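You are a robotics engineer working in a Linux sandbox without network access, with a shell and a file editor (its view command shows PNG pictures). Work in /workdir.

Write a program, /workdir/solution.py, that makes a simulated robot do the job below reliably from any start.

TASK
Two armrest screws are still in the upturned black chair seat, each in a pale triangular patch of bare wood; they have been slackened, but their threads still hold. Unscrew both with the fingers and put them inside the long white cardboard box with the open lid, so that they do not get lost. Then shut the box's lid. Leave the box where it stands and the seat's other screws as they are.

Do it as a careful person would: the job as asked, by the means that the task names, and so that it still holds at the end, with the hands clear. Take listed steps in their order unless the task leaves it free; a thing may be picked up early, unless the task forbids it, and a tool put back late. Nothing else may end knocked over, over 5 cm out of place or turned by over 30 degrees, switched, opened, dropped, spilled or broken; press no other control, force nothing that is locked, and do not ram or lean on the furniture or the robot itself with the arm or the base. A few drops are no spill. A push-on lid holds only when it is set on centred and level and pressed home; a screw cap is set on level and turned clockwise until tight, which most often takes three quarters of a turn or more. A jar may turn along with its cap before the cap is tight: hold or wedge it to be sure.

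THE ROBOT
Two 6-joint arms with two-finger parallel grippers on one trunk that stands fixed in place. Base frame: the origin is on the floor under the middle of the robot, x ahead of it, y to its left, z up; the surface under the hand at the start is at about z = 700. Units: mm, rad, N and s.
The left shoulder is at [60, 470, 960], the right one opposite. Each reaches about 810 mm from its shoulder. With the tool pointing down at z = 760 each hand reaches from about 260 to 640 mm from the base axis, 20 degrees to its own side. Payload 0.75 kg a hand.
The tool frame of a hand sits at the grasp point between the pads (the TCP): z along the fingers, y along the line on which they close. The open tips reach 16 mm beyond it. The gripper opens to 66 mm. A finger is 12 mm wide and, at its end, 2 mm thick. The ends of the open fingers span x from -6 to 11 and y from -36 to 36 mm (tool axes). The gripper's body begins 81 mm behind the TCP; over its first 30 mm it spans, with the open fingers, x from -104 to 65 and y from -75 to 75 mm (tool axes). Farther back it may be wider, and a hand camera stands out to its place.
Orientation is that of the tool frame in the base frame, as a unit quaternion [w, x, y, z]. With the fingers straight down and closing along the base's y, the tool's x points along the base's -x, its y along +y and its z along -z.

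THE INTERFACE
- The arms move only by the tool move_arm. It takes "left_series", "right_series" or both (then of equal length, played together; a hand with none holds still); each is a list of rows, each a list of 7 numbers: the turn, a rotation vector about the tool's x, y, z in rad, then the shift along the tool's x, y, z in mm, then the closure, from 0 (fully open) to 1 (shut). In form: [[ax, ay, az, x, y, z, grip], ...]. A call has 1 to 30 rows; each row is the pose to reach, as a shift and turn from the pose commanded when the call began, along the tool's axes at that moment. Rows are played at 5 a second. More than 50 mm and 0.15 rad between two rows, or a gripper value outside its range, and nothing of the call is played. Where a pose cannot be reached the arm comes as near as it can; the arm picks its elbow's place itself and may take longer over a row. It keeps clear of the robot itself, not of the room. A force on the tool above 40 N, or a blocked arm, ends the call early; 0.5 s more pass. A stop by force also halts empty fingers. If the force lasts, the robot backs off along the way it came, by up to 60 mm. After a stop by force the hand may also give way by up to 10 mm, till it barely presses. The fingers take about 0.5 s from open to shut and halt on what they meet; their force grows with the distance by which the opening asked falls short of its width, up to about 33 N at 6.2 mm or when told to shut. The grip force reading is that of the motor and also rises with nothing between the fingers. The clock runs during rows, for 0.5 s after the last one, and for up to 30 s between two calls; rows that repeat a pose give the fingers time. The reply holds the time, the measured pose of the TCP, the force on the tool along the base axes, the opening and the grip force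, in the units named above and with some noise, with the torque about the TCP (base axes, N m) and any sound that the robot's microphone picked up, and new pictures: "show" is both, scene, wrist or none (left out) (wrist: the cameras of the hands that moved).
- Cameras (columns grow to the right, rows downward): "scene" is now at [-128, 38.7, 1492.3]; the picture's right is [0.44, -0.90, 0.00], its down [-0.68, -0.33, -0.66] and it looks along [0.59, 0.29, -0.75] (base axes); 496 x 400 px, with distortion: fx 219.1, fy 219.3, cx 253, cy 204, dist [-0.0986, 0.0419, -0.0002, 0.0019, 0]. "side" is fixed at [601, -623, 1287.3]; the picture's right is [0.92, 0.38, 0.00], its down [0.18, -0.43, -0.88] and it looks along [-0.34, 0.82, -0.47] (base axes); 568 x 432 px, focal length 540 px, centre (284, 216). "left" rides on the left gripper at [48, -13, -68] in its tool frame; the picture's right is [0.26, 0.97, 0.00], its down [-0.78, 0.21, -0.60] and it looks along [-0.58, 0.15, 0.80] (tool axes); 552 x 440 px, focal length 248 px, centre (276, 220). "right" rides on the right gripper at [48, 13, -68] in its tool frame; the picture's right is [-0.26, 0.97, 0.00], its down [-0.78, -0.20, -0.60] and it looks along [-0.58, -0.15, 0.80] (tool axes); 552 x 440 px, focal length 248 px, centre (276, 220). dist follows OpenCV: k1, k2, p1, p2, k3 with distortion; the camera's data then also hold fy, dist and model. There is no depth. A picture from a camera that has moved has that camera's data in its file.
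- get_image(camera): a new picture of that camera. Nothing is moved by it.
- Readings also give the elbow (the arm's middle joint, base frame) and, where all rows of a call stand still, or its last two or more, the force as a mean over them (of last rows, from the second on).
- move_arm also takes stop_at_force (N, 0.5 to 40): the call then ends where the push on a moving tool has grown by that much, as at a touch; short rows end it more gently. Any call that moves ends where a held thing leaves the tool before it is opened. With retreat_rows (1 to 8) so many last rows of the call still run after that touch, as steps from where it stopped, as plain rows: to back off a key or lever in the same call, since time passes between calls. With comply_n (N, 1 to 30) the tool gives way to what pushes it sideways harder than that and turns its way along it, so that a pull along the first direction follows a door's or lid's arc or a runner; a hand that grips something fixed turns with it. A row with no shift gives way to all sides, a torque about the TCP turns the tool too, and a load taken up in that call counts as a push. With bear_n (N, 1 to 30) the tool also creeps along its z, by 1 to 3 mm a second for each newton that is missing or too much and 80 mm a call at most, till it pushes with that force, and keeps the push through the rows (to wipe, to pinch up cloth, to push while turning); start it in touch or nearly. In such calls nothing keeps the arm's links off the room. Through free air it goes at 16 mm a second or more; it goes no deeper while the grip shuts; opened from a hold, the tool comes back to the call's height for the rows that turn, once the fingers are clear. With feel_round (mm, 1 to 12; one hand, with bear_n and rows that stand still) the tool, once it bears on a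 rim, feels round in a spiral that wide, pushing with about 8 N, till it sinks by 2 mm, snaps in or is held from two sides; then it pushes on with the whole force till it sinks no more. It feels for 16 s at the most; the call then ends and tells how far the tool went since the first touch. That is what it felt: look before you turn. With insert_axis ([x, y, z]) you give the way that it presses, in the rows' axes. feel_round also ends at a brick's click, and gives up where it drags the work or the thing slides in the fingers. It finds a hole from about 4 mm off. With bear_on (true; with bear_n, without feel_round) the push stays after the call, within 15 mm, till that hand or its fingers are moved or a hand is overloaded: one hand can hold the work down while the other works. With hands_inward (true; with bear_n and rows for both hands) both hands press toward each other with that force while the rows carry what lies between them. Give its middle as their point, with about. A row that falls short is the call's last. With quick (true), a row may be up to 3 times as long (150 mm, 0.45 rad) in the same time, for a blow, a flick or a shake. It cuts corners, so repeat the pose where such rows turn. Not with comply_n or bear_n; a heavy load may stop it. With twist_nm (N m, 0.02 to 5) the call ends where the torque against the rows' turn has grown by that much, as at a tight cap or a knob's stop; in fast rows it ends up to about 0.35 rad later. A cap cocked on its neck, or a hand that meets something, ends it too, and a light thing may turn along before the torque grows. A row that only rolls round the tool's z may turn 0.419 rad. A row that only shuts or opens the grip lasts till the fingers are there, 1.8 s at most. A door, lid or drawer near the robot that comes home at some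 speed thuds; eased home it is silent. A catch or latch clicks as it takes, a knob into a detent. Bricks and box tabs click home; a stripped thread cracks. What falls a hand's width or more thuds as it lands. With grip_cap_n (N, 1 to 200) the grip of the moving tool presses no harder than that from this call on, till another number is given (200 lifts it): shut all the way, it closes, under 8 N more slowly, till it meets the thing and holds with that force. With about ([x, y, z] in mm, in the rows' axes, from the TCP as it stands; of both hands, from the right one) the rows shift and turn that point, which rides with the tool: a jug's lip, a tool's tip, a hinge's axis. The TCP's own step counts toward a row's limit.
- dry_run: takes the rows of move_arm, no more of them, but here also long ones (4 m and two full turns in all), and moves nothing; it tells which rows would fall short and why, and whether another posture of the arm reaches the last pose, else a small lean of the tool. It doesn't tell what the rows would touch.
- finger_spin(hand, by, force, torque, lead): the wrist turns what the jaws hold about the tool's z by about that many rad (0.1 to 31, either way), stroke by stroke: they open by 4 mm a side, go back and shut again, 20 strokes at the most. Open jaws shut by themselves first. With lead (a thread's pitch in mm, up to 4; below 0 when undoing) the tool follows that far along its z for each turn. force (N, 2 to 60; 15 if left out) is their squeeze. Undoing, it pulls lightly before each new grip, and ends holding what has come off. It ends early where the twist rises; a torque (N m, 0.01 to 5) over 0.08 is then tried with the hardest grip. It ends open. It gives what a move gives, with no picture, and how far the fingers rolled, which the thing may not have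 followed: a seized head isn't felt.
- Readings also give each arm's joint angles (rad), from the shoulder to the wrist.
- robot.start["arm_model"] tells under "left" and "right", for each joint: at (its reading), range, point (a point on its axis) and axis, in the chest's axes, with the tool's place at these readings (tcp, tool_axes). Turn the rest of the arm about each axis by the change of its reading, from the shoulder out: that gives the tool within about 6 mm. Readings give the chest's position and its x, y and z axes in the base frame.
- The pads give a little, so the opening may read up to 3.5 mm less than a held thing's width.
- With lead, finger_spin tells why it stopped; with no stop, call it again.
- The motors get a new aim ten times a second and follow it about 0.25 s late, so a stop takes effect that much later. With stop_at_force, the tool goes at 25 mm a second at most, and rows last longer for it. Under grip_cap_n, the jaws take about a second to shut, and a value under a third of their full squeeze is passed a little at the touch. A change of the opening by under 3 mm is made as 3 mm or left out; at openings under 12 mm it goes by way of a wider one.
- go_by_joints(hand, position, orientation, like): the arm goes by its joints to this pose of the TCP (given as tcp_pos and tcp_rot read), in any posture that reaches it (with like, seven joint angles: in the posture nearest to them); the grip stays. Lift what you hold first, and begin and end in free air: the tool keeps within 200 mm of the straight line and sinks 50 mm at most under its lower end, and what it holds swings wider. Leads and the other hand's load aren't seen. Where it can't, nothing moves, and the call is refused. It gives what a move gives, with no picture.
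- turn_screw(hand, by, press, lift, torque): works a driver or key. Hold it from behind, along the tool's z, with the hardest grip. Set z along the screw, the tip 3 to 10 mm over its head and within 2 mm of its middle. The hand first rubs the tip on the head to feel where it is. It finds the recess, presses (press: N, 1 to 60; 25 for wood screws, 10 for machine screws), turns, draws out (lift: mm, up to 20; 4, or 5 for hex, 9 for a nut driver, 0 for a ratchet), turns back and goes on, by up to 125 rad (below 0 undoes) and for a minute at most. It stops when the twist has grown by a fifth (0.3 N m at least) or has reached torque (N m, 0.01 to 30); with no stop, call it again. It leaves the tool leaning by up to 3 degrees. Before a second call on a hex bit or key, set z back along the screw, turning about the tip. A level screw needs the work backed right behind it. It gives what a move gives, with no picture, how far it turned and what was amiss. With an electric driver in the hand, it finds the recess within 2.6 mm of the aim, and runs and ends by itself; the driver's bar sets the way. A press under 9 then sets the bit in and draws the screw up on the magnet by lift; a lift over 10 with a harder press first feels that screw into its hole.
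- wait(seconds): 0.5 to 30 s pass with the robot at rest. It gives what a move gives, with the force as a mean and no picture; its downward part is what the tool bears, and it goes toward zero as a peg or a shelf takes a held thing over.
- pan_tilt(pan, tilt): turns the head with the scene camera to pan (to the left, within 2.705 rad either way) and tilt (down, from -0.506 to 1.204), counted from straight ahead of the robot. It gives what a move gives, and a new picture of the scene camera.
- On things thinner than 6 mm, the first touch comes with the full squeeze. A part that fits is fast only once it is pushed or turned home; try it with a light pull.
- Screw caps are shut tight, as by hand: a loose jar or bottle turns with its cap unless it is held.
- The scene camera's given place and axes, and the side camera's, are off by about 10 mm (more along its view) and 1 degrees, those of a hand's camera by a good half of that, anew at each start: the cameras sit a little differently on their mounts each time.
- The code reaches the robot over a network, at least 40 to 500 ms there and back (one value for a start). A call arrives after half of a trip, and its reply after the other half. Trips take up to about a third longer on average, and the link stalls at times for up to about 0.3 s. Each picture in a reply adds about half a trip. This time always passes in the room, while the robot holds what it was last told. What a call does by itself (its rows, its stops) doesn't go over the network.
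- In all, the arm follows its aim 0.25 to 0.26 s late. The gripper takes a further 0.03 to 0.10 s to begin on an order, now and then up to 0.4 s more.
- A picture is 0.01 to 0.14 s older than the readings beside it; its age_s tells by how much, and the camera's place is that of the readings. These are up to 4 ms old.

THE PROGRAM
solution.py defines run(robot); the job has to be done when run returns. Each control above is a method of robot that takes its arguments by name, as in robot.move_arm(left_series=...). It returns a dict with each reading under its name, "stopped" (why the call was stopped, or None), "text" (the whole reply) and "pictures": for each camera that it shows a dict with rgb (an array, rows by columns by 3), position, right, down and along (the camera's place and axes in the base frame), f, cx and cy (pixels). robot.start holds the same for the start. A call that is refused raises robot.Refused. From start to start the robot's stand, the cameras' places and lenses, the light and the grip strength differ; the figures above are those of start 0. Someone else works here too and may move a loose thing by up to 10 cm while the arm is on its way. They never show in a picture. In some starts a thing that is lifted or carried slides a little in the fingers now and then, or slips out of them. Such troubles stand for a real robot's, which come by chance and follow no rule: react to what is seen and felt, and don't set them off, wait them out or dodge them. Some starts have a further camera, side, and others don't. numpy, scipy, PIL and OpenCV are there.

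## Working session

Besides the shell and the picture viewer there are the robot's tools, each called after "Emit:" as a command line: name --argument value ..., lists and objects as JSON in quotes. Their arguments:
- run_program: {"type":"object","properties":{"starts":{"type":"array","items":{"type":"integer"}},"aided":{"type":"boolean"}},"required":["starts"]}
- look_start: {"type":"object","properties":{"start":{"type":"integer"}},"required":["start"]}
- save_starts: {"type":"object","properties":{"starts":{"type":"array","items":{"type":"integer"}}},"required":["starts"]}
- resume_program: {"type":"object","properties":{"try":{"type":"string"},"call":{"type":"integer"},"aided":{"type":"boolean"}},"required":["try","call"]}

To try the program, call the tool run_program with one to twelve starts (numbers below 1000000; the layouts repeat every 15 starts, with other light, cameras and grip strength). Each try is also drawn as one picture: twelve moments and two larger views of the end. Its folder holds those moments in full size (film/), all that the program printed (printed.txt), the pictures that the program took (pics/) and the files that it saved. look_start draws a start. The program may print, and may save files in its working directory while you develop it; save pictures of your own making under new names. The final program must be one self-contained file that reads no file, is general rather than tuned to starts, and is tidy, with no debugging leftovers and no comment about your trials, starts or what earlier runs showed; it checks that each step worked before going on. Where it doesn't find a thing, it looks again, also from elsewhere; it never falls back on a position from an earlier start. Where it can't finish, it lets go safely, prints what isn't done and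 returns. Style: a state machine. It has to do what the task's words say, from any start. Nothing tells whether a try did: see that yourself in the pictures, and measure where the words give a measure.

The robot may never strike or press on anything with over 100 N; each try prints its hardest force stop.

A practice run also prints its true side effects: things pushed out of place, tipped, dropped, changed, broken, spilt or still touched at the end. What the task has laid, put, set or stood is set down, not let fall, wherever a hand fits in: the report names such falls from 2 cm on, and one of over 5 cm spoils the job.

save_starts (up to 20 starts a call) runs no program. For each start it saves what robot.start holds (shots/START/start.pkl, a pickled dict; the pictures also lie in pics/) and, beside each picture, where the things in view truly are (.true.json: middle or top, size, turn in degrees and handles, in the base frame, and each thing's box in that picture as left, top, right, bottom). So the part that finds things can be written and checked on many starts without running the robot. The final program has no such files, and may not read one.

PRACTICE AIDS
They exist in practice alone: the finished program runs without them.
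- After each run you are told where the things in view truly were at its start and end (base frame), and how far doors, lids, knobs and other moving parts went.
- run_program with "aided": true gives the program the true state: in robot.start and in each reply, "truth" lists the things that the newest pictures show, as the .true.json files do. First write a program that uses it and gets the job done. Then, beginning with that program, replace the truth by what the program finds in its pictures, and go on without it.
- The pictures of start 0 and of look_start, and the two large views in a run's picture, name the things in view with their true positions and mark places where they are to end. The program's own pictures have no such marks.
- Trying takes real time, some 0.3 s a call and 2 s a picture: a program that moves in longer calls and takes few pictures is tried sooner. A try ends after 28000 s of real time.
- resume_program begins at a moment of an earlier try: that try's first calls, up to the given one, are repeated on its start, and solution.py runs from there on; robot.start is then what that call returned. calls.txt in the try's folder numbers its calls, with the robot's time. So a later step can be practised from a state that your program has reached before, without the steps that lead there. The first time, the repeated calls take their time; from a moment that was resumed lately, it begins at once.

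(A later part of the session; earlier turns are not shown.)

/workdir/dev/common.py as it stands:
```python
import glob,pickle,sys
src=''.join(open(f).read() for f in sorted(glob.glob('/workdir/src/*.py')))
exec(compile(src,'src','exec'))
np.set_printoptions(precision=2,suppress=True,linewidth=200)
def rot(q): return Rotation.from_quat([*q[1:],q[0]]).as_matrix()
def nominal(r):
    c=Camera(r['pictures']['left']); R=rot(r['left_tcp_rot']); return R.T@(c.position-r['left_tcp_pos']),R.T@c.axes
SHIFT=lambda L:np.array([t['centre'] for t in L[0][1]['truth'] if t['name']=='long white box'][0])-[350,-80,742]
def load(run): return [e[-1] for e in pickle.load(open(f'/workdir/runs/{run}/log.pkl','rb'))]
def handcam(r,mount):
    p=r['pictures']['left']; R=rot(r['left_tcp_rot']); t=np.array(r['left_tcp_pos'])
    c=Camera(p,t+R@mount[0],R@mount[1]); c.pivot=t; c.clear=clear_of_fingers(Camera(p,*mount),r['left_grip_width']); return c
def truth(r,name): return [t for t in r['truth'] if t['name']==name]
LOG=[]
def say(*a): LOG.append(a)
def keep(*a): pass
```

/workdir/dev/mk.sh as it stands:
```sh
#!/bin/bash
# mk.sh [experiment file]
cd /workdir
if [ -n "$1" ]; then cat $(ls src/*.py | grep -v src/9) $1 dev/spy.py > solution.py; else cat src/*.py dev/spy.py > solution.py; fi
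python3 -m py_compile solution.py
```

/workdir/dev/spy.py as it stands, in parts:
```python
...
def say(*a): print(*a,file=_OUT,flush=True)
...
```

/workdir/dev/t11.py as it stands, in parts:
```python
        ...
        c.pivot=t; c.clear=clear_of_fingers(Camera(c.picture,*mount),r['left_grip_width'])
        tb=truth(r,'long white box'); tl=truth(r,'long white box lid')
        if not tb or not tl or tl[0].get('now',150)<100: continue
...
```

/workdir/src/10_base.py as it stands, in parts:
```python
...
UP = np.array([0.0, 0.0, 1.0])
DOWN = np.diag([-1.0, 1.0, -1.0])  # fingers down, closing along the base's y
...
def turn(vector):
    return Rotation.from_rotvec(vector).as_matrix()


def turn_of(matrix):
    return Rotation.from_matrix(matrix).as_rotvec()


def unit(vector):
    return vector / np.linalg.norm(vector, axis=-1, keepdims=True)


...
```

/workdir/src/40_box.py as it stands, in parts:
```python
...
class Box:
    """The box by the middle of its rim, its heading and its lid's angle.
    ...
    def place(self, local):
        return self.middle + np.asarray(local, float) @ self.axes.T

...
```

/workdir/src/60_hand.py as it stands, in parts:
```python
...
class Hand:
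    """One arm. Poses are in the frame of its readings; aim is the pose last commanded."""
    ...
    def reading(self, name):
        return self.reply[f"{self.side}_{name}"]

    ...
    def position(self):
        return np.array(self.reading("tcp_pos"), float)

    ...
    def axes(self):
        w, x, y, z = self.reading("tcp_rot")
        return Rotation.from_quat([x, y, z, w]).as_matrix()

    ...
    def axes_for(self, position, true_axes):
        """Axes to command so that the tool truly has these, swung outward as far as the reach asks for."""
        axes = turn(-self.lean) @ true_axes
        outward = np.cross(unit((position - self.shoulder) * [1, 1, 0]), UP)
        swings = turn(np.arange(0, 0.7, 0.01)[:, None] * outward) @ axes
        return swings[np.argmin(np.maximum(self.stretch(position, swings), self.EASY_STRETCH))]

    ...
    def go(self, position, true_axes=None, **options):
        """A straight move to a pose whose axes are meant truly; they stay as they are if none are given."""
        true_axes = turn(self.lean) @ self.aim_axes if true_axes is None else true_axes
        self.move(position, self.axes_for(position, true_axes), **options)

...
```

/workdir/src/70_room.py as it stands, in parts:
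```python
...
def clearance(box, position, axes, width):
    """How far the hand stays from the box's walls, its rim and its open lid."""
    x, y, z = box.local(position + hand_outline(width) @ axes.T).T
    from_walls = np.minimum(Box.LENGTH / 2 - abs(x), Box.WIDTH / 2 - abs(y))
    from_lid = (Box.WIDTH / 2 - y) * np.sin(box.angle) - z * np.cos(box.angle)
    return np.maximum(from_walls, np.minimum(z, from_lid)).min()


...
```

```bash
cd /workdir && for d in runs/028_start45 runs/029_start45 runs/033_start45 runs/033_start0 runs/033_start18 runs/032_start0; do echo $d; grep -A8 -m1 "STATE shut_lid" $d/out.txt | grep -E "settle|<shut_lid l|s shut_lid" | cut -c1-100; done; python3 - <<'E'
import sys; sys.path.insert(0,'/workdir/dev')
from common import *
for d in ('029_start45','033_start45'):
    L=pickle.load(open(f'/workdir/runs/{d}/log.pkl','rb'))
    p=np.array(L[0][2]['left_tcp_pos']); R=rot(L[0][2]['left_tcp_rot'])
    for i,(n,kw,r) in enumerate(L):
        S=kw.get('left_series')
        if not S: continue
        if len(S)>20 and abs(S[-1][2])<2 and np.linalg.norm(S[-1][3:6])>150 and S[-1][6]<1 and abs(S[-1][6]-0.394)<0.01 and i>len(L)*0.5 and p[2]<850:
            print(d,i,'start cmd',p,'meas',L[i-1][2]['left_tcp_pos'],'z',R[:,2],rot(L[i-1][2]['left_tcp_rot'])[:,2])
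            for s in S[::3]+[S[-1]]: print('  ',p+R@s[3:6],(R@turn(s[:3]))[:,2], p+R@s[3:6]+16*(R@turn(s[:3]))[:,2])
            print('  end meas',r['left_tcp_pos'],rot(r['left_tcp_rot'])[:,2])
        s=S[-1]; p,R=p+R@s[3:6],R@turn(s[:3])
        if r['stopped']: p=np.array(r['left_tcp_pos']); R=rot(r['left_tcp_rot'])
E
```

```text
runs/028_start45
  #142 217s move<open_to<shut_lid l [274.1, -31.7, 888.5] F[ 10 -28  -1] w39.0 f0 q1.19  
  #145 224s move<go<shut_lid l [336.5, 107.9, 815.6] F[-8 10  7] w39.0 f0 q1.53  
  #146 230s shut_lid l [338.2, -86.9, 848.0] F[-10  18   2] w39.0 f0 q2.35 ['heard: thud'] lid[(350,
  #147 232s move<go<shut_lid l [336.8, -55.0, 875.8] F[ 12 -19  -6] w39.0 f0 q2.33  
runs/029_start45
  #133 209s move<open_to<shut_lid l [274.6, -28.3, 891.1] F[ 2 -3 -7] w39.0 f0 q1.19  
  #136 216s move<go<shut_lid l [337.5, 108.2, 816.4] F[-9 10  6] w39.0 f0 q1.52  
  #137 222s shut_lid l [338.3, -87.1, 849.6] F[-10  19   3] w39.0 f0 q2.35 ['heard: thud'] lid[(350,
  #138 224s move<go<shut_lid l [337.4, -57.3, 877.2] F[ 12 -19  -6] w39.0 f0 q2.33  
runs/033_start45
  #200 311s move<open_to<shut_lid l [273.6, -31.5, 908.1] F[ 3 -8 -4] w39.0 f0 q1.19  
  #203 317s settle<shut_lid l [337.6, 158.3, 901.4] F[-3  2 -6] w39.0 f0 q1.72  
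  #204 320s move<go<shut_lid l [338.1, 107.9, 833.4] F[-8 10  6] w39.0 f0 q1.61  
  #205 326s shut_lid l [339.0, -87.6, 866.2] F[-10  20   2] w39.0 f0 q2.38  screw[(256, -105, 709, 7
  #206 328s move<go<shut_lid l [339.3, -57.6, 895.9] F[ 12 -20  -4] w39.0 f0 q2.36  screw[(254, -77,
runs/033_start0
  #188 316s move<open_to<shut_lid l [275.6, -30.3, 899.6] F[  6 -12  -3] w39.9 f0 q1.18  
  #191 322s settle<shut_lid l [337.7, 157.6, 891.7] F[-4  2 -4] w39.9 f0 q1.67  
  #192 325s move<go<shut_lid l [337.5, 106.3, 822.6] F[-9 10  6] w39.9 f0 q1.54  
  #193 331s shut_lid l [338.5, -86.9, 859.9] F[-11  19   2] w39.9 f0 q2.36 ['heard: thud'] screw[(34
  #194 333s move<go<shut_lid l [337.3, -57.3, 887.1] F[ 12 -20  -5] w39.9 f0 q2.34  
runs/033_start18
  #203 329s move<open_to<shut_lid l [269.5, -80.3, 902.5] F[-10  26  -4] w39.0 f0 q1.22  
  #207 336s settle<shut_lid l [336.4, 159.2, 891.0] F[-6  4 -5] w39.0 f0 q1.69  
  #208 339s move<go<shut_lid l [335.9, 108.5, 824.3] F[-9 10  5] w39.0 f0 q1.57  
  #209 345s shut_lid l [338.8, -87.8, 855.7] F[-11  19   2] w39.0 f0 q2.35 ['heard: thud'] screw[(25
  #210 347s move<go<shut_lid l [338.3, -57.5, 886.6] F[ 13 -20  -4] w39.0 f0 q2.33  
runs/032_start0
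  #237 410s move<open_to<shut_lid l [275.1, -32.0, 887.8] F[ 3 -5 -5] w39.9 f0 q1.19  
  #240 418s move<go<shut_lid l [337.8, 105.8, 815.4] F[-8  9  6] w39.9 f0 q1.53  
  #241 424s shut_lid l [340.0, -88.4, 847.2] F[-10  19   4] w39.9 f0 q2.36 ['heard: thud'] lid[(350,
  #242 426s move<go<shut_lid l [340.7, -58.7, 875.7] F[ 12 -21  -6] w39.9 f0 q2.34  
029_start45 137 start cmd [338.16 105.5  805.63] meas [337.5, 108.2, 816.4] z [ 0.03 -0.53 -0.85] [ 0.02 -0.53 -0.85]
   [338.16 105.5  805.63] [ 0.03 -0.53 -0.85] [338.57  97.07 792.04]
   [338.07  75.74 826.99] [ 0.03 -0.53 -0.85] [338.49  67.32 813.39]
   [338.04  62.45 848.83] [ 0.03 -0.53 -0.85] [338.45  54.03 835.24]
   [337.98  43.82 866.34] [ 0.03 -0.53 -0.85] [338.4   35.39 852.75]
   [337.92  21.18 878.25] [ 0.03 -0.53 -0.85] [338.33  12.76 864.65]
   [337.85  -3.8  883.68] [ 0.03 -0.53 -0.85] [338.26 -12.23 870.09]
   [337.77 -29.34 882.26] [ 0.03 -0.53 -0.85] [338.19 -37.76 868.66]
   [337.7  -53.56 874.07] [ 0.03 -0.53 -0.85] [338.12 -61.99 860.47]
   [337.64 -74.73 859.72] [ 0.03 -0.53 -0.85] [338.05 -83.15 846.12]
   [337.59 -91.3  840.25] [ 0.03 -0.53 -0.85] [338.01 -99.72 826.65]
   [337.59 -91.3  840.25] [ 0.03 -0.53 -0.85] [338.01 -99.72 826.65]
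  end meas [338.3, -87.1, 849.6] [ 0.02 -0.52 -0.85]
033_start45 205 start cmd [337.95 106.04 794.14] meas [338.1, 107.9, 833.4] z [ 0.03 -0.53 -0.85] [ 0.03 -0.53 -0.85]
   [337.95 106.04 794.14] [ 0.03 -0.53 -0.85] [338.4   97.62 780.55]
   [337.94  76.29 815.5 ] [ 0.03 -0.53 -0.85] [338.39  67.87 801.9 ]
   [337.94  63.   837.34] [ 0.03 -0.53 -0.85] [338.38  54.58 823.75]
   [337.93  44.36 854.85] [ 0.03 -0.53 -0.85] [338.38  35.94 841.26]
   [337.93  21.73 866.76] [ 0.03 -0.53 -0.85] [338.37  13.31 853.16]
   [337.92  -3.26 872.19] [ 0.03 -0.53 -0.85] [338.36 -11.68 858.6 ]
   [337.91 -28.79 870.77] [ 0.03 -0.53 -0.85] [338.36 -37.21 857.17]
   [337.9  -53.02 862.58] [ 0.03 -0.53 -0.85] [338.35 -61.44 848.98]
   [337.9  -74.19 848.23] [ 0.03 -0.53 -0.85] [338.34 -82.61 834.63]
   [337.89 -90.76 828.76] [ 0.03 -0.53 -0.85] [338.34 -99.18 815.16]
   [337.89 -90.76 828.76] [ 0.03 -0.53 -0.85] [338.34 -99.18 815.16]
  end meas [339.0, -87.6, 866.2] [ 0.03 -0.52 -0.85]
```

```bash
cd /workdir && cat > dev/off.py <<'E'
import sys; sys.path.insert(0,'/workdir/dev')
from common import *
import re
d=sys.argv[1]
L=pickle.load(open(f'/workdir/runs/{d}/log.pkl','rb'))
names={int(m.group(1)):m.group(2) for m in re.finditer(r'#(\d+) \d+s (\S+)',open(f'/workdir/runs/{d}/out.txt').read())}
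p=np.array(L[0][2]['left_tcp_pos']); R=rot(L[0][2]['left_tcp_rot']); out=[]
for i,(n,kw,r) in enumerate(L):
    S=kw.get('left_series')
    if not S: continue
    s=S[-1]; p,R=p+R@s[3:6],R@turn(s[:3])
    if r['stopped']: p=np.array(r['left_tcp_pos']); R=rot(r['left_tcp_rot'])
    e=np.array(r['left_tcp_pos'])-p; st=np.linalg.norm(p-200*R[:,2]-[60,470,960])
    if int(sys.argv[2])<=i<=int(sys.argv[3]) and 'look' not in names[i]: out.append(f"{i}{names[i][:3]}{names[i].split('<')[-1][:4]}:{e[2]:.0f}"+(f"/{st:.0f}" if st>570 else ''))
print(' '.join(out))
E
python3 dev/off.py 033_start45 0 210; echo; python3 dev/off.py 029_start45 0 210
```

```text
3movcali:0 4movtrav:3/577 5movtrav:3/577 7movtrav:8/575 9movfind:7/575 10movtrav:-1 11movtrav:-1 13movmeas:-1 14movmeas:7 15setmeas:-2 17rolmeas:-1 19rolmeas:-1 21movmeas:-1 22movmeas:5 23setmeas:0 25movmeas:-5 26movgrip:4 27setgrip:-1 29movgrip:5 30setgrip:-0 31setgrip:-1 32setgrip:-1 34movgrip:-1 35rolturn:-1 36movturn:-4 37movturn:-6 38movturn:-6 39rolturn:-5 40movturn:-5 41rolturn:-4 42movtry_:-7 43roltry_:-5 44movcarr:-3 45movcarr:-3 46movcarr:-2 47movcarr:-4 48movreco:-4 49movback:-6 50movchec:-5 51movtrav:-6 52movtrav:3/571 53movtrav:3/571 55movtrav:1/577 56movtrav:6/576 58movtrav:0/575 59movtrav:2/576 61movsear:3/576 62movtrav:-18/575 63movtrav:-3 64movtrav:-3 66movtrav:5 67setpick:-1 69movpick:-1 70movpick:6 71setpick:-1 72movpick:5 73setpick:-1 74movpick:3 75setpick:1 76setpick:2 77movpick:2 78movpick:-6 79movtrav:-7 80movtrav:2/571 81movtrav:2/571 83rolset_:2/571 84movset_:3/583 85movset_:8/579 86setset_:1/579 87movset_:7/575 88setset_:0/575 89movset_:11/576 90setset_:11/576 91setset_:16/577 92movset_:15/577 93movset_:-12/579 94movchec:-7/579 95movtrav:-13/576 96roltrav:-7/576 97movtrav:-7 98movtrav:-7 100movfind:-6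 101movtrav:6 102movtrav:6 104movmeas:7 105movmeas:20 106setmeas:11 108rolmeas:11 110rolmeas:11 112movmeas:11 113movmeas:19 114setmeas:8 115setmeas:10 117movmeas:3 118movgrip:18 119setgrip:10 120setgrip:12 121setgrip:13 122setgrip:14 124movgrip:19 125setgrip:13 126setgrip:13 127setgrip:14 128setgrip:14 130movgrip:14 131rolturn:14 132movturn:10 133movturn:9 134movturn:7 135movturn:5 136movturn:4 137rolturn:5 138movturn:5 139rolturn:6 140movtry_:3 141roltry_:5 142movcarr:15 143movcarr:15 144movcarr:15 145movcarr:6 146movreco:6 147movback:2 148movchec:3 149movtrav:2 150movtrav:16 151movtrav:16 153movtrav:15/574 154movtrav:15/575 156movtrav:10/573 157movtrav:14/575 159movsear:14/575 160movtrav:-7/573 161movtrav:7 162movtrav:7 164roltrav:7 165movtrav:8 166movtrav:20 167setpick:13 169movpick:13 170movpick:19 171setpick:13 172movpick:19 173setpick:12 174movpick:17 175setpick:14 176movpick:14 177movpick:4 178movtrav:2 179roltrav:6 180movtrav:15 181movtrav:15 183rolset_:14 184movset_:15/583 185movset_:20/579 186setset_:15/579 187movset_:22/578 188setset_:22/578 189movset_:37/579 190setset_:37/579 191setset_:41/578 192movset_:40/578 193movset_:9/578 194movchec:11/578 195movtrav:10/572 196roltrav:15/572 197movtrav:18 198movtrav:18 200movshut:19 201movtrav:30 202movtrav:37 203setshut:33 204movshut:39 205shushut:37 206movshut:18 207movtrav:12 208movtrav:39/571 209movtrav:39/571

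3movcali:0 4movtrav:4/577 5movtrav:4/577 7movtrav:7/575 9movfind:6/575 10movtrav:-2 11movtrav:-2 13movmeas:-2 14movmeas:6 15setmeas:-1 17rolmeas:-1 19rolmeas:-0 21movmeas:-0 22movmeas:5 23setmeas:-1 25movmeas:-5 26movgrip:4 27setgrip:-1 29movgrip:4 30setgrip:1 31setgrip:2 32setgrip:2 33setgrip:2 35movgrip:2 36rolturn:2 37movturn:-2 38movturn:-4 39movturn:-5 40movturn:-6 41rolturn:-5 42movturn:-6 43movturn:-7 44movturn:-6 45rolturn:-5 46movtry_:-4 47movtry_:-5 48movtry_:-7 49roltry_:-4 50movtrav:-7 51movtrav:3/570 52movtrav:3/570 54rolset_:2/570 55movset_:2/581 56movset_:7/577 57setset_:-3/577 58setset_:-5/578 59movset_:8/574 60setset_:-8/574 61movset_:7/574 62setset_:7/574 63setset_:10/575 64movset_:10/575 65movset_:-19/578 66movchec:-16/578 67movtrav:-16/574 68roltrav:-11/574 69movtrav:-11/571 70movtrav:-11/571 72movfind:-10/571 73movtrav:2 74movtrav:2 76movmeas:2 77movmeas:15 78setmeas:5 80rolmeas:5 82rolmeas:5 84movmeas:5 85movmeas:12 86setmeas:2 87setmeas:2 89movmeas:-2 90movgrip:13 91setgrip:5 93movgrip:13 94setgrip:5 95setgrip:6 96setgrip:7 97setgrip:8 99movgrip:7 100rolturn:7 101movturn:3 102movturn:2 103movturn:1 104movturn:-1 105rolturn:0 106movturn:-1 107movturn:-2 108movturn:-3 109movturn:-2 110rolturn:-0 111movtry_:0 112movtry_:0 113movtry_:-2 114roltry_:-1 115movtrav:-3 116movtrav:10 117movtrav:10 119movset_:9/584 120movset_:14/580 121setset_:6/580 122movset_:13/577 123setset_:6/577 124movset_:10/578 125setset_:6/578 126movset_:5/578 127movset_:-19/580 128movchec:-15/580 129movtrav:-16/576 130movtrav:-11 131movtrav:-11 133movshut:-10 134movtrav:-1 135movtrav:8 136movshut:11 137shushut:9 138movshut:-13 139movtrav:-18 140movtrav:10/575 141movtrav:10/575 143movtrav:-14/573 144movtrav:-0 145movtrav:-0
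```

```bash
cd /workdir && python3 - <<'E'
import sys; sys.path.insert(0,'/workdir/dev')
from common import *
L=pickle.load(open('/workdir/runs/033_start45/log.pkl','rb'))
am=L[0][2]['arm_model']['left']; print([j['range'] for j in am['joints']] if 'joints' in am else am)
for i in list(range(87,94))+list(range(187,194)):
    n,kw,r=L[i]; S=kw['left_series']
    print(i,np.array(S[-1][:6]),r['left_tcp_pos'],np.array(r['left_joint angles']),rot(r['left_tcp_rot'])[:,2],r['left_force'])
print(L[189][2]['text'][:900])
E
```

```text
{'at': [0.8779, 0.14713, 0.0, 1.28282, 0.0, 1.72281, 0.87633], 'range': [[-3.05433, 3.05433], [-1.81514, 1.22173], [0.0, 0.0], [0.03491, 3.10669], [-3.05433, 3.05433], [-1.8326, 2.19911], [-3.05433, 3.05433]], 'point': [[60.0, 470.0, -48.0], [60.0, 470.0, 0.0], [60.0, 470.0, 0.0], [125.7, 390.8, 288.0], [252.2, 238.5, 316.1], [315.4, 162.3, 330.2], [314.7, 163.2, 225.4]], 'axis': [[0.0, 0.0, -1.0], [0.7694, 0.6387, 0.0], [0.0, 0.0, 0.0], [0.7694, 0.6387, 0.0], [-0.6324, 0.7618, -0.1405], [0.7695, 0.6387, -0.0001], [0.0071, -0.0084, 0.9999]], 'slides': [False, False, False, False, False, False, False], 'tcp': [314.1, 164.0, 130.4], 'tool_axes': [[-1.0, 0.0008, 0.0063], [0.0009, 1.0, 0.0084], [-0.0063, 0.0084, -0.9999]]}
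87 [ 0.    0.    0.   -3.52  1.43 81.71] [265.2, -69.8, 751.5] [ 1.23  1.08  0.    0.82 -0.05  1.24 -1.9 ] [ 0.05  0.01 -1.  ] [1.1, -1.3, 5.1]
88 [0. 0. 0. 0. 0. 0.] [264.7, -68.6, 745.1] [ 1.23  1.09  0.    0.82 -0.05  1.23 -1.9 ] [ 0.05  0.02 -1.  ] [-2.5, 7.2, 2.7]
89 [ 0.    0.    0.   -0.65  0.26 14.98] [264.3, -67.3, 741.0] [ 1.23  1.1   0.    0.82 -0.05  1.23 -1.9 ] [ 0.05  0.02 -1.  ] [-7.0, 20.6, 5.2]
90 [0. 0. 0. 0. 0. 0.] [264.4, -67.4, 741.0] [ 1.23  1.1   0.    0.82 -0.05  1.23 -1.9 ] [ 0.05  0.02 -1.  ] [-7.4, 18.5, 6.1]
91 [ 0.    0.    0.   -0.36  1.17  4.47] [264.5, -67.5, 741.0] [ 1.23  1.1   0.    0.82 -0.05  1.23 -1.9 ] [ 0.05  0.02 -1.  ] [-7.6, 17.8, 5.7]
92 [0. 0. 0. 0. 0. 0.] [265.4, -68.8, 740.6] [ 1.23  1.1   0.    0.82 -0.06  1.22 -1.9 ] [ 0.05  0.02 -1.  ] [0.5, -1.6, 4.0]
93 [  0.     0.     0.     4.17  -1.69 -96.69] [262.5, -61.2, 810.4] [ 1.23  0.99  0.    0.8  -0.06  1.4  -1.9 ] [ 0.04  0.06 -1.  ] [1.1, -4.5, -7.9]
187 [ 0.    0.    0.   -7.04 -7.67 85.79] [264.8, -93.7, 749.2] [ 1.24  1.1   0.    0.8  -0.06  1.14 -1.88] [ 0.08 -0.08 -0.99] [-4.3, 10.7, 5.3]
188 [0. 0. 0. 0. 0. 0.] [264.8, -93.8, 749.0] [ 1.24  1.1   0.    0.8  -0.06  1.14 -1.88] [ 0.08 -0.09 -0.99] [-3.0, 9.4, 5.8]
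189 [ 0.    0.    0.   -1.22 -1.33 14.89] [265.0, -94.5, 749.0] [ 1.24  1.1   0.    0.8  -0.06  1.13 -1.88] [ 0.09 -0.09 -0.99] [-1.1, -0.4, 4.8]
190 [0. 0. 0. 0. 0. 0.] [264.9, -94.4, 748.7] [ 1.24  1.1   0.    0.8  -0.06  1.13 -1.88] [ 0.09 -0.09 -0.99] [0.1, -0.2, 4.7]
191 [ 0.    0.    0.   -0.96 -1.1   4.36] [264.9, -94.3, 748.5] [ 1.24  1.1   0.    0.8  -0.06  1.13 -1.88] [ 0.09 -0.09 -0.99] [-0.9, 1.6, 5.7]
192 [0. 0. 0. 0. 0. 0.] [265.2, -94.5, 748.0] [ 1.24  1.1   0.    0.8  -0.06  1.13 -1.88] [ 0.09 -0.09 -0.99] [-0.1, 1.3, 5.0]
193 [   0.      0.      0.      8.26    9.   -100.68] [262.3, -86.7, 817.8] [ 1.24  1.    0.    0.76 -0.06  1.32 -1.89] [ 0.07 -0.04 -1.  ] [-0.2, 0.4, -8.9]
time_s: 294.2
left_tcp_pos: [265.0, -94.5, 749.0]
left_tcp_rot: [0.045, 0.998, 0.0, 0.043]
left_force: [-1.1, -0.4, 4.8]
left_ft_torque: [0.4, 0.24, -0.02]
left_grip_width: 12.5
left_finger_force: 21.5
left_joint angles: [1.239, 1.098, 0.0, 0.801, -0.058, 1.131, -1.881]
left_elbow: [156.0, 192.0, 1043.9]
left hand out of reach, approached as far as the arm can: row 1 (row 1: the arm would meet the robot's body; short by 4.0 mm and 0.0 rad)
right_tcp_pos: [249.1, -351.4, 1070.3]
right_tcp_rot: [0.0, 0.0, 1.0, 0.006]
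right_force: [0.2, 0.0, -0.2]
right_ft_torque: [-0.02, -0.02, 0.0]
right_grip_width: 65.9
right_finger_force: 0.1
right_joint angles: [0.552, -0.454, 0.0, 1.976, 0.01, 1.613, 0.552]
right_elbow: [-6.0, -511.0, 1256.0]
left joints allow a turn about the tool's z of: [0.0, -4.887]
chest position: [0.2, -0.1, 960.0]
chest axes: [[1.0, 0.0, 0.0], [0.0, 1.0, 0.0], [0.0, 0.0, 1.0]]
```

```bash
cd /workdir && python3 - <<'E'
import sys; sys.path.insert(0,'/workdir/dev')
from common import *
import re
C=Counter(); ex={}
for d in sorted(glob.glob('/workdir/runs/02[1789]_*')+glob.glob('/workdir/runs/03*')):
    L=pickle.load(open(d+'/log.pkl','rb'))
    names={int(m.group(1)):m.group(2) for m in re.finditer(r'#(\d+) \d+s (\S+)',open(d+'/out.txt').read())}
    lay=[t['centre'][1] for t in L[0][2]['truth'] if t['name']=='long white box lid'] 
    for i,(n,kw,r) in enumerate(L):
        if i==0: continue
        for l in r['text'].split('\n'):
            if not re.match(r'(left|right)_|time_s|chest|head|heard|left joints allow|right joints allow',l):
                key=(lay[0] if lay else None,names.get(i),re.sub(r'[-\d.]+','N',l)[:130]); C[key]+=1; ex[key]=(d[-11:],i,l[-60:],r['left_tcp_pos'])
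for k,v in sorted(C.items(),key=str): 
    if 'picture' not in k[2] and 'truth' not in k[2] and 'truly' not in k[2]: print(v,k[:2],k[2][:30],ex[k])
print([k for k in L[50][2] if not k.startswith(('left_','right_'))])
L=pickle.load(open('/workdir/runs/033_start45/log.pkl','rb')); print({k:v for k,v in L[189][2].items() if not k.startswith(('left_','right_','truth','text','pictures'))})
E
grep -h -m2 -i "dry_run" runs/*/calls.txt | head -3; grep -l dry_run dev/*.py
```

```text
1 (129.0, 'move<go<travel') stopped in row N (left hand):  ('/033_start7', 83, 'ng left the tool; the commanded pose is now the measured one', [320.5, 71.1, 909.7])
1 (129.0, 'move<set_down') stopped in row N (left hand):  ('/033_start4', 174, 'ng left the tool; the commanded pose is now the measured one', [388.9, 12.9, 859.7])
1 (29.0, 'move<go<travel') stopped in row N (left hand):  ('/033_start0', 84, 'ng left the tool; the commanded pose is now the measured one', [274.9, 26.6, 908.4])
1 (29.0, 'move<pull<turn_screw') stopped in row N (left hand):  ('/032_start0', 175, 'ng left the tool; the commanded pose is now the measured one', [289.9, 199.2, 787.9])
14 (29.0, 'move<set_down') left hand out of reach, approa ('/033_start6', 199, "rm would meet the robot's body; short by 3.0 mm and 0.0 rad)", [258.9, -94.0, 747.4])
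34 (29.0, 'settle<set_down') left hand out of reach, approa ('/033_start6', 201, "rm would meet the robot's body; short by 9.0 mm and 0.0 rad)", [258.7, -93.4, 746.8])
1 (79.0, 'move<try_screw') stopped in row N (left hand):  ('027_start38', 45, 'ng left the tool; the commanded pose is now the measured one', [331.7, 363.4, 810.4])
1 (79.0, 'roll<wind_for<set_down') stopped in row N (left hand):  ('033_start38', 86, 'ng left the tool; the commanded pose is now the measured one', [325.5, 18.8, 911.5])
['stopped', 'text', 'time_s', "left joints allow a turn about the tool's z of", 'chest position', 'chest axes', 'head pan, tilt', 'truth', 'pictures']
{'stopped': None, 'time_s': 294.2, 'left hand out of reach, approached as far as the arm can': "row 1 (row 1: the arm would meet the robot's body; short by 4.0 mm and 0.0 rad)", "left joints allow a turn about the tool's z of": [0.0, -4.887], 'chest position': [0.2, -0.1, 960.0], 'chest axes': [[1.0, 0.0, 0.0], [0.0, 1.0, 0.0], [0.0, 0.0, 1.0]], 'head pan, tilt': [0.463, 0.89]}
```

```bash
cd /workdir && cat > dev/e17.py <<'E'

def run(robot):
    hand=Hand(robot,'left'); Hand(robot,'right').go(np.array([250.0, -350.0, 1070.0]), DOWN)
    box=Box([350,-80,784,0,Box.OPEN]); over=np.stack([[-1.,0,0],np.cross(-UP,[-1,0,0]),-UP],-1)
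    hand.go(box.place([-78,45,125]),over); first=True
    for across in (-16,-4,8):
      for extra in (0,0.1,0.2):
        row=[]
        for along in (100,85,70,55,40,25,10):
            p=box.place([-along,across,-51]); axes=hand.axes_for(p,over)
            outward=np.cross(unit((p-hand.shoulder)*[1,1,0]),UP); axes=turn(extra*outward)@axes
            up=np.r_[p[:2],830]
            rows=[[*turn_of(hand.aim_axes.T@axes),*(hand.aim_axes.T@(q-hand.aim)),0.0] for q in (up,p)]
            r=robot._r.dry_run(left_series=[[float(v) for v in s] for s in rows])
            if first or along==100 and across==-16: say({k:v for k,v in r.items() if k not in('truth',)}); first=False
            import re
            m=re.findall(r'short by ([\d.]+)',r['text'])
            row.append(f"{along}:{np.degrees(np.arccos(-axes[2,2])):.0f}d,{m[-1] if m else 'ok'}{'B' if 'body' in r['text'] else ''},c{clearance(box,p,axes,20):.0f}")
        say(across,extra,' '.join(row))
E
dev/mk.sh dev/e17.py
```

```text
(no output)
```

Emit:
run_program --starts '[45]' --aided true

```text
start 45: the program ran to its end; ended at 10 s after 65 calls; force stops 0; side effects: none; picture: runs/034_start45/film.png
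truly, at the start (base frame, mm): chair seat middle [463.0, 246.0, 728.0], turned -90.0 degrees; long white box lid middle [350.0, 29.0, 814.0], turned to 150.0 degrees (shut 0.0, open 150.0); armrest screw middle [287.0, 195.0, 762.0], turned -90.0 degrees; plate screw middle [393.0, 160.0, 750.0], turned -90.0 degrees; long white box middle [350.0, -80.0, 742.0], turned 0.0 degrees; corner screw middle [300.0, 76.0, 750.0], turned -90.0 degrees; armrest screw middle [287.0, 310.0, 762.0], turned -90.0 degrees; plate screw middle [393.0, 365.0, 750.0], turned -90.0 degrees; plate screw middle [535.0, 160.0, 750.0], turned -90.0 degrees
truly, at the end (base frame, mm): chair seat middle [463.0, 246.0, 728.0], turned -90.0 degrees; long white box lid middle [350.0, 29.0, 814.0], turned to 150.0 degrees (shut 0.0, open 150.0); corner screw middle [300.0, 76.0, 750.0], turned -90.0 degrees; long white box middle [350.0, -80.0, 742.0], turned 0.0 degrees; armrest screw middle [287.0, 195.0, 762.0], turned -90.0 degrees; plate screw middle [393.0, 160.0, 750.0], turned -90.0 degrees; plate screw middle [535.0, 160.0, 750.0], turned -90.0 degrees; armrest screw middle [287.0, 310.0, 762.0], turned -90.0 degrees
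truly, parts that move: long white box lid turns from 0 (shut) to 150 (open) degrees: 150 at the start, 150 to 150 on the way, 150 at the end
```

```bash
cd /workdir && grep -v "^  #" runs/034_start45/out.txt | cut -c1-700
```

```text
{'stopped': None, 'text': 'every row is in reach', 'every row is in reach': '', 'pictures': {}}
-16 0 100:6d,ok,c1 85:7d,ok,c4 70:9d,ok,c3 55:10d,ok,c5 40:12d,ok,c2 25:14d,ok,c-3 10:16d,ok,c-6
{'stopped': None, 'text': 'every row is in reach', 'every row is in reach': '', 'pictures': {}}
-16 0.1 100:11d,ok,c-0 85:13d,ok,c-1 70:15d,ok,c-4 55:16d,ok,c-7 40:18d,ok,c-10 25:20d,ok,c-14 10:22d,ok,c-18
{'stopped': None, 'text': 'every row is in reach', 'every row is in reach': '', 'pictures': {}}
-16 0.2 100:17d,ok,c-9 85:19d,ok,c-12 70:21d,ok,c-16 55:22d,ok,c-18 40:23d,ok,c-21 25:26d,ok,c-26 10:28d,ok,c-26
-4 0 100:3d,ok,c2 85:4d,ok,c4 70:6d,ok,c4 55:7d,ok,c5 40:9d,ok,c1 25:11d,ok,c-2 10:13d,ok,c-5
-4 0.1 100:9d,ok,c0 85:10d,ok,c0 70:11d,ok,c-3 55:13d,ok,c-7 40:15d,ok,c-10 25:17d,ok,c-14 10:18d,ok,c-17
-4 0.2 100:14d,ok,c-9 85:15d,ok,c-11 70:17d,ok,c-15 55:19d,ok,c-18 40:21d,ok,c-22 25:22d,ok,c-25 10:24d,ok,c-28
8 0 100:0d,ok,c4 85:1d,ok,c5 70:2d,ok,c5 55:4d,ok,c5 40:6d,ok,c2 25:8d,ok,c-2 10:10d,ok,c-6
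8 0.1 100:6d,ok,c1 85:7d,ok,c-0 70:8d,ok,c-3 55:10d,ok,c-6 40:11d,ok,c-9 25:14d,ok,c-14 10:15d,ok,c-17
8 0.2 100:11d,ok,c-9 85:13d,ok,c-12 70:14d,ok,c-14 55:15d,ok,c-17 40:17d,ok,c-21 25:19d,ok,c-25 10:21d,ok,c-29
```

```bash
cd /workdir && sed -n '186,192p' runs/033_start45/calls.txt | cut -c1-150; cat > dev/e17.py <<'E'

def run(robot):
    import re
    hand=Hand(robot,'left'); say(hand.position,hand.axes[:,2],hand.reading('joint angles'))
    hand.closure=1.0
    def test(p,axes):
        rows=[[*turn_of(hand.aim_axes.T@axes),*(hand.aim_axes.T@(q-hand.aim)),1.0] for q in (np.r_[p[:2],830],p)]
        r=robot._r.dry_run(left_series=[[float(v) for v in s] for s in rows]); return r
    say({k:v for k,v in test(np.r_[hand.position[:2],720],hand.axes).items() if k!='truth'})
    box=Box([350,-80,784,0,Box.OPEN]); over=np.stack([[-1.,0,0],np.cross(-UP,[-1,0,0]),-UP],-1)
    for across in (-16,-4,8):
      for flip in (np.pi,):
        row=[]
        for along in (100,85,70,55,40,25):
            lowest=None
            for z in (-80,-72,-64,-56,-48,-40,-32):
                p=box.place([-along,across,z]); axes=hand.axes_for(p,turn(UP*flip)@over)
                if 'every row' in test(p,axes)['text']: lowest=z; break
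            row.append(f"{along}:{np.degrees(np.arccos(-axes[2,2])):.0f}d,{lowest},c{clearance(box,box.place([-along,across,-51]),axes,20):.0f}")
        say(across,flip,' '.join(row))
E
dev/mk.sh dev/e17.py
```

```text
186 290.3 s move_arm
187 292.7 s move_arm
188 293.4 s move_arm
189 294.2 s move_arm
190 295.0 s move_arm
191 295.8 s move_arm
192 297.1 s move_arm
```

Emit:
resume_program --try "033_start45" --call 186 --aided true

```text
start 45: the program ran to its end; ended at 295 s after 66 calls; force stops 0; side effects: arm screw is still touched; picture: runs/035_start45/film.png
truly, at the start (base frame, mm): chair seat middle [463.0, 246.0, 728.0], turned -90.0 degrees; long white box lid middle [350.0, 29.0, 814.0], turned to 150.0 degrees (shut 0.0, open 150.0); armrest screw middle [287.0, 195.0, 762.0], turned -90.0 degrees; plate screw middle [393.0, 160.0, 750.0], turned -90.0 degrees; long white box middle [350.0, -80.0, 742.0], turned 0.0 degrees; corner screw middle [300.0, 76.0, 750.0], turned -90.0 degrees; armrest screw middle [287.0, 310.0, 762.0], turned -90.0 degrees; plate screw middle [393.0, 365.0, 750.0], turned -90.0 degrees; plate screw middle [535.0, 160.0, 750.0], turned -90.0 degrees
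truly, at the end (base frame, mm): chair seat middle [462.0, 246.0, 728.0], turned -90.0 degrees; long white box lid middle [350.0, 29.0, 814.0], turned to 150.0 degrees (shut 0.0, open 150.0); armrest screw middle [253.0, -99.0, 821.0], turned 45.0 degrees; armrest screw middle [255.0, -71.0, 709.0], turned -71.0 degrees; long white box middle [350.0, -80.0, 742.0], turned 0.0 degrees; plate screw middle [392.0, 160.0, 750.0], turned -90.0 degrees; plate screw middle [534.0, 160.0, 750.0], turned -90.0 degrees
truly, parts that move: long white box lid turns from 0 (shut) to 150 (open) degrees: 150 at the start, 150 to 150 on the way, 150 at the end; tilt lock lever slides from 0 (shut) to 20 (open) mm: 0 at the start, 0 to 0 on the way, 0 at the end
```

```bash
cd /workdir && grep -v "^  #" runs/035_start45/out.txt | cut -c1-900
```

```text
[264.  -93.7 828.5] [ 0.1 -0.1 -1. ] [1.241, 0.977, 0.0, 0.768, -0.054, 1.288, -1.885]
{'stopped': None, 'text': "left hand would fall short: row 2 (row 2: the arm would meet the robot's body; short by 26.0 mm and 0.0 rad; no clear posture reaches the last pose from here; it does with the tool turned by [-0.367, 0.367, -0.07] rad about the base axes)", 'left hand would fall short': "row 2 (row 2: the arm would meet the robot's body; short by 26.0 mm and 0.0 rad; no clear posture reaches the last pose from here; it does with the tool turned by [-0.367, 0.367, -0.07] rad about the base axes)", 'pictures': {}}
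-16 3.141592653589793 100:6d,-40,c1 85:7d,-40,c11 70:9d,-40,c8 55:11d,-56,c4 40:13d,-80,c-1 25:15d,-80,c-4
-4 3.141592653589793 100:3d,-48,c2 85:4d,-48,c11 70:6d,-40,c8 55:7d,-64,c5 40:10d,-80,c0 25:11d,-80,c-3
8 3.141592653589793 100:0d,-48,c4 85:1d,-48,c12 70:2d,-48,c9 55:5d,-80,c4 40:6d,-80,c1 25:9d,-80,c-4
```

```bash
cd /workdir && grep -h "^spot \[" runs/02[89]_*/out.txt | sed -E 's/np.float64//g; s/array//g; s/([0-9]\.[0-9])[0-9]+/\1/g' | sort | uniq -c | sort -k1,1nr | head -24; python3 - <<'E'
import sys; sys.path.insert(0,'/workdir/dev')
from common import *
class H(Hand):
    def __init__(s): s.shoulder=np.array([60.,470,960]); s.lean=np.zeros(3)
h=H(); over=np.stack([[-1.,0,0],np.cross(-UP,[-1,0,0]),-UP],-1)
for sh in ((0,0),(50,50),(50,100)):
    box=Box([350+sh[0],-80+sh[1],784,0,Box.OPEN]); print(sh)
    for flip in (0,np.pi):
      for higher in (0,4,8):
        row=[]
        for along in range(100,-11,-10):
            best=max((clearance(box,box.place([-along,ac,-51+higher]),h.axes_for(box.place([-along,ac,-51+higher]),turn(UP*flip)@over),20),ac) for ac in range(-16,13,4))
            row.append(f"{along}:{best[0]:.0f}")
        print('  ',round(flip),higher,' '.join(row))
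E
```

```text
      4 spot [(-41.2, ([-20.,  -4., -51.]), ((17.5), 0))]
      4 spot [(-41.8, ([-50.,  -4., -51.]), ((17.0), 0))]
      3 spot [(-40.6, ([-80.,  -4., -51.]), ((17.4), 3.1))]
      3 spot [(-40.6, ([-80.,  -4., -51.]), ((17.5), 3.1))]
      2 spot [((-36.7), ([-40.,  -8., -47.]), ((13.1), 0))]
      2 spot [(-40.8, ([-70.,  -4., -51.]), ((17.1), 3.1))]
      2 spot [(-41.0, ([-60.,  -4., -51.]), ((17.0), 3.1))]
      2 spot [(-41.8, ([-50.,  -0., -51.]), ((16.1), 0))]
      2 spot [(-41.8, ([-50.,  -4., -51.]), ((16.4), 0))]
      2 spot [(-41.8, ([-50.,  -4., -51.]), ((16.9), 0))]
      1 spot [((-31.2), ([-60.,  -0., -43.]), ((10.8), 0))]
      1 spot [((-31.8), ([-60.,   0., -43.]), ((11.4), 0))]
      1 spot [((-34.2), ([-90.,   4., -47.]), ((11.7), 3.1))]
      1 spot [((-34.4), ([-90.,   4., -47.]), ((11.9), 3.1))]
      1 spot [((-40.2), ([-80.,   0., -51.]), ((17.2), 3.1))]
      1 spot [((-40.5), ([-80.,   0., -51.]), ((17.2), 3.1))]
(0, 0)
   0 0 100:4 90:5 80:5 70:5 60:6 50:5 40:2 30:-0 20:-3 10:-5 0:-8 -10:-11
   0 4 100:7 90:9 80:9 70:9 60:8 50:8 40:6 30:3 20:1 10:-2 0:-4 -10:-7
   0 8 100:7 90:13 80:13 70:12 60:12 50:11 40:9 30:7 20:5 10:2 0:-1 -10:-4
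   3 0 100:4 90:12 80:11 70:9 60:7 50:5 40:2 30:-0 20:-3 10:-5 0:-8 -10:-11
   3 4 100:7 90:13 80:14 70:12 60:10 50:8 40:6 30:3 20:1 10:-2 0:-4 -10:-7
   3 8 100:7 90:13 80:17 70:16 60:14 50:11 40:9 30:7 20:5 10:2 0:-1 -10:-4
(50, 50)
   0 0 100:4 90:5 80:5 70:5 60:7 50:16 40:14 30:11 20:8 10:5 0:2 -10:-1
   0 4 100:7 90:9 80:9 70:9 60:9 50:17 40:17 30:15 20:12 10:9 0:6 -10:3
   0 8 100:7 90:13 80:13 70:13 60:13 50:17 40:20 30:18 20:15 10:13 0:10 -10:6
   3 0 100:4 90:13 80:18 70:18 60:18 50:16 40:14 30:11 20:8 10:5 0:2 -10:-1
   3 4 100:7 90:13 80:21 70:21 60:21 50:20 40:17 30:15 20:12 10:9 0:6 -10:3
   3 8 100:7 90:13 80:22 70:22 60:22 50:21 40:20 30:18 20:15 10:13 0:10 -10:6
(50, 100)
   0 0 100:4 90:5 80:5 70:5 60:7 50:17 40:18 30:18 20:18 10:18 0:18 -10:18
   0 4 100:7 90:9 80:9 70:9 60:9 50:17 40:21 30:21 20:21 10:21 0:21 -10:21
   0 8 100:7 90:13 80:13 70:13 60:13 50:17 40:22 30:22 20:22 10:22 0:22 -10:22
   3 0 100:4 90:13 80:18 70:18 60:18 50:18 40:18 30:18 20:18 10:18 0:18 -10:18
   3 4 100:7 90:13 80:21 70:21 60:21 50:21 40:21 30:21 20:21 10:21 0:21 -10:21
   3 8 100:7 90:13 80:22 70:22 60:22 50:22 40:22 30:22 20:22 10:22 0:22 -10:22
```

```bash
cd /workdir; for s in 0 7 38 4; do echo == $s; awk '/^picked/{f=1;n++} f&&n==(S==4?2:1){print} /TROUBLE/{if(f&&n==(S==4?2:1)) exit}' S=$s runs/033_start$s/out.txt | grep -vE "^(STATE|box|spot)" | sed -E 's/ F\[[^]]*\]//; s/stopped in row.*one//' | cut -c1-150; done; grep -h ^picked runs/033_*/out.txt | awk '{printf "%s ", $2}'
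```

```text
== 0
picked 12.6 [ 1.4 -0.3 -0.2]
  #82 139s move<pick_up l [269.5, 312.7, 809.9] w12.4 f24 q1.01  screw[(274, 310, 797, 71)]
  #83 141s move<go<travel l [269.7, 311.3, 901.0] w12.4 f24 q0.98  screw[(273, 308, 889, 71)]
  #84 144s move<go<travel l [274.9, 26.6, 908.4] w0.0 f12 q1.19 [''] screw[(339, -94, 709, 76)]
TROUBLE 
== 7
picked 12.2 [ 1.4 -0.4  0. ]
  #81 142s move<pick_up l [317.5, 412.5, 810.7] w10.7 f23 q0.11  screw[(324, 413, 799, 70), (337, 295, 762, 0)]
  #82 144s move<go<travel l [318.1, 412.7, 904.0] w10.7 f23 q0.14  screw[(325, 414, 892, 70), (337, 295, 762, 0)]
  #83 148s move<go<travel l [320.5, 71.1, 909.7] w0.0 f6 q1.03 ['heard: thud', ''] screw[(318, 60, 709, 76), (337, 295, 762, 0)]
TROUBLE 
== 38
picked 12.5 [0.7 0.3 0.1]
  #81 158s move<pick_up l [327.4, 335.5, 809.5] w12.5 f22 q0.71  screw[(332, 336, 798, 78), (337, 245, 762, 0)]
  #82 159s move<go<travel l [328.2, 334.8, 904.6] w12.5 f22 q0.71  screw[(333, 335, 893, 78), (337, 245, 762, 0)]
  #83 163s move<go<travel l [326.9, 21.6, 911.9] w12.5 f22 q1.01  screw[(331, 19, 899, 79), (337, 245, 762, 0)]
  #84 164s move<go<travel l [327.0, 21.3, 912.0] w12.5 f22 q1.01  
  #85 166s move<look<view_box l [327.0, 21.1, 912.0] w12.5 f22 q1.01  screw[(331, 18, 899, 79), (337, 245, 762, 0)]
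  #86 169s roll<wind_for<set_down l [325.5, 18.8, 911.5] w0.0 f10 q-1.42 ['heard: thud', ''] screw[(302, -11, 709, 76), (337, 245, 762, 0)]
TROUBLE 
== 4
picked 12.3 [1.6 0.  0.6]
  #169 311s move<pick_up l [325.7, 262.1, 807.2] w12.3 f21 q-0.12  screw[(328, 257, 795, 74), (358, 15, 709, 79)]
  #170 313s move<go<travel l [325.6, 260.9, 897.6] w12.3 f21 q-0.12  screw[(328, 256, 885, 74), (358, 15, 709, 79)]
  #171 315s move<go<travel l [321.7, 70.1, 910.7] w10.0 f21 q0.98  screw[(326, 65, 898, 79), (358, 15, 709, 79)]
  #172 317s move<go<travel l [321.8, 69.8, 910.9] w10.0 f21 q0.98  screw[(326, 65, 899, 79), (358, 15, 709, 79)]
  #173 318s move<look<view_box l [321.8, 69.6, 910.9] w10.0 f21 q0.98  
  #174 321s move<set_down l [388.9, 12.9, 859.7] w0.0 f16 q0.94 ['heard: thud', ''] screw[(359, 15, 709, 76), (508, -22, 709, 76)]
TROUBLE 
12.6 11.1 12.7 12.2 12.5 12.3 12.4 12.3 0.0 0.0 0.0 0.0 0.0 12.5 12.5 12.6 11.1 12.5 10.9 12.2 12.6 
```

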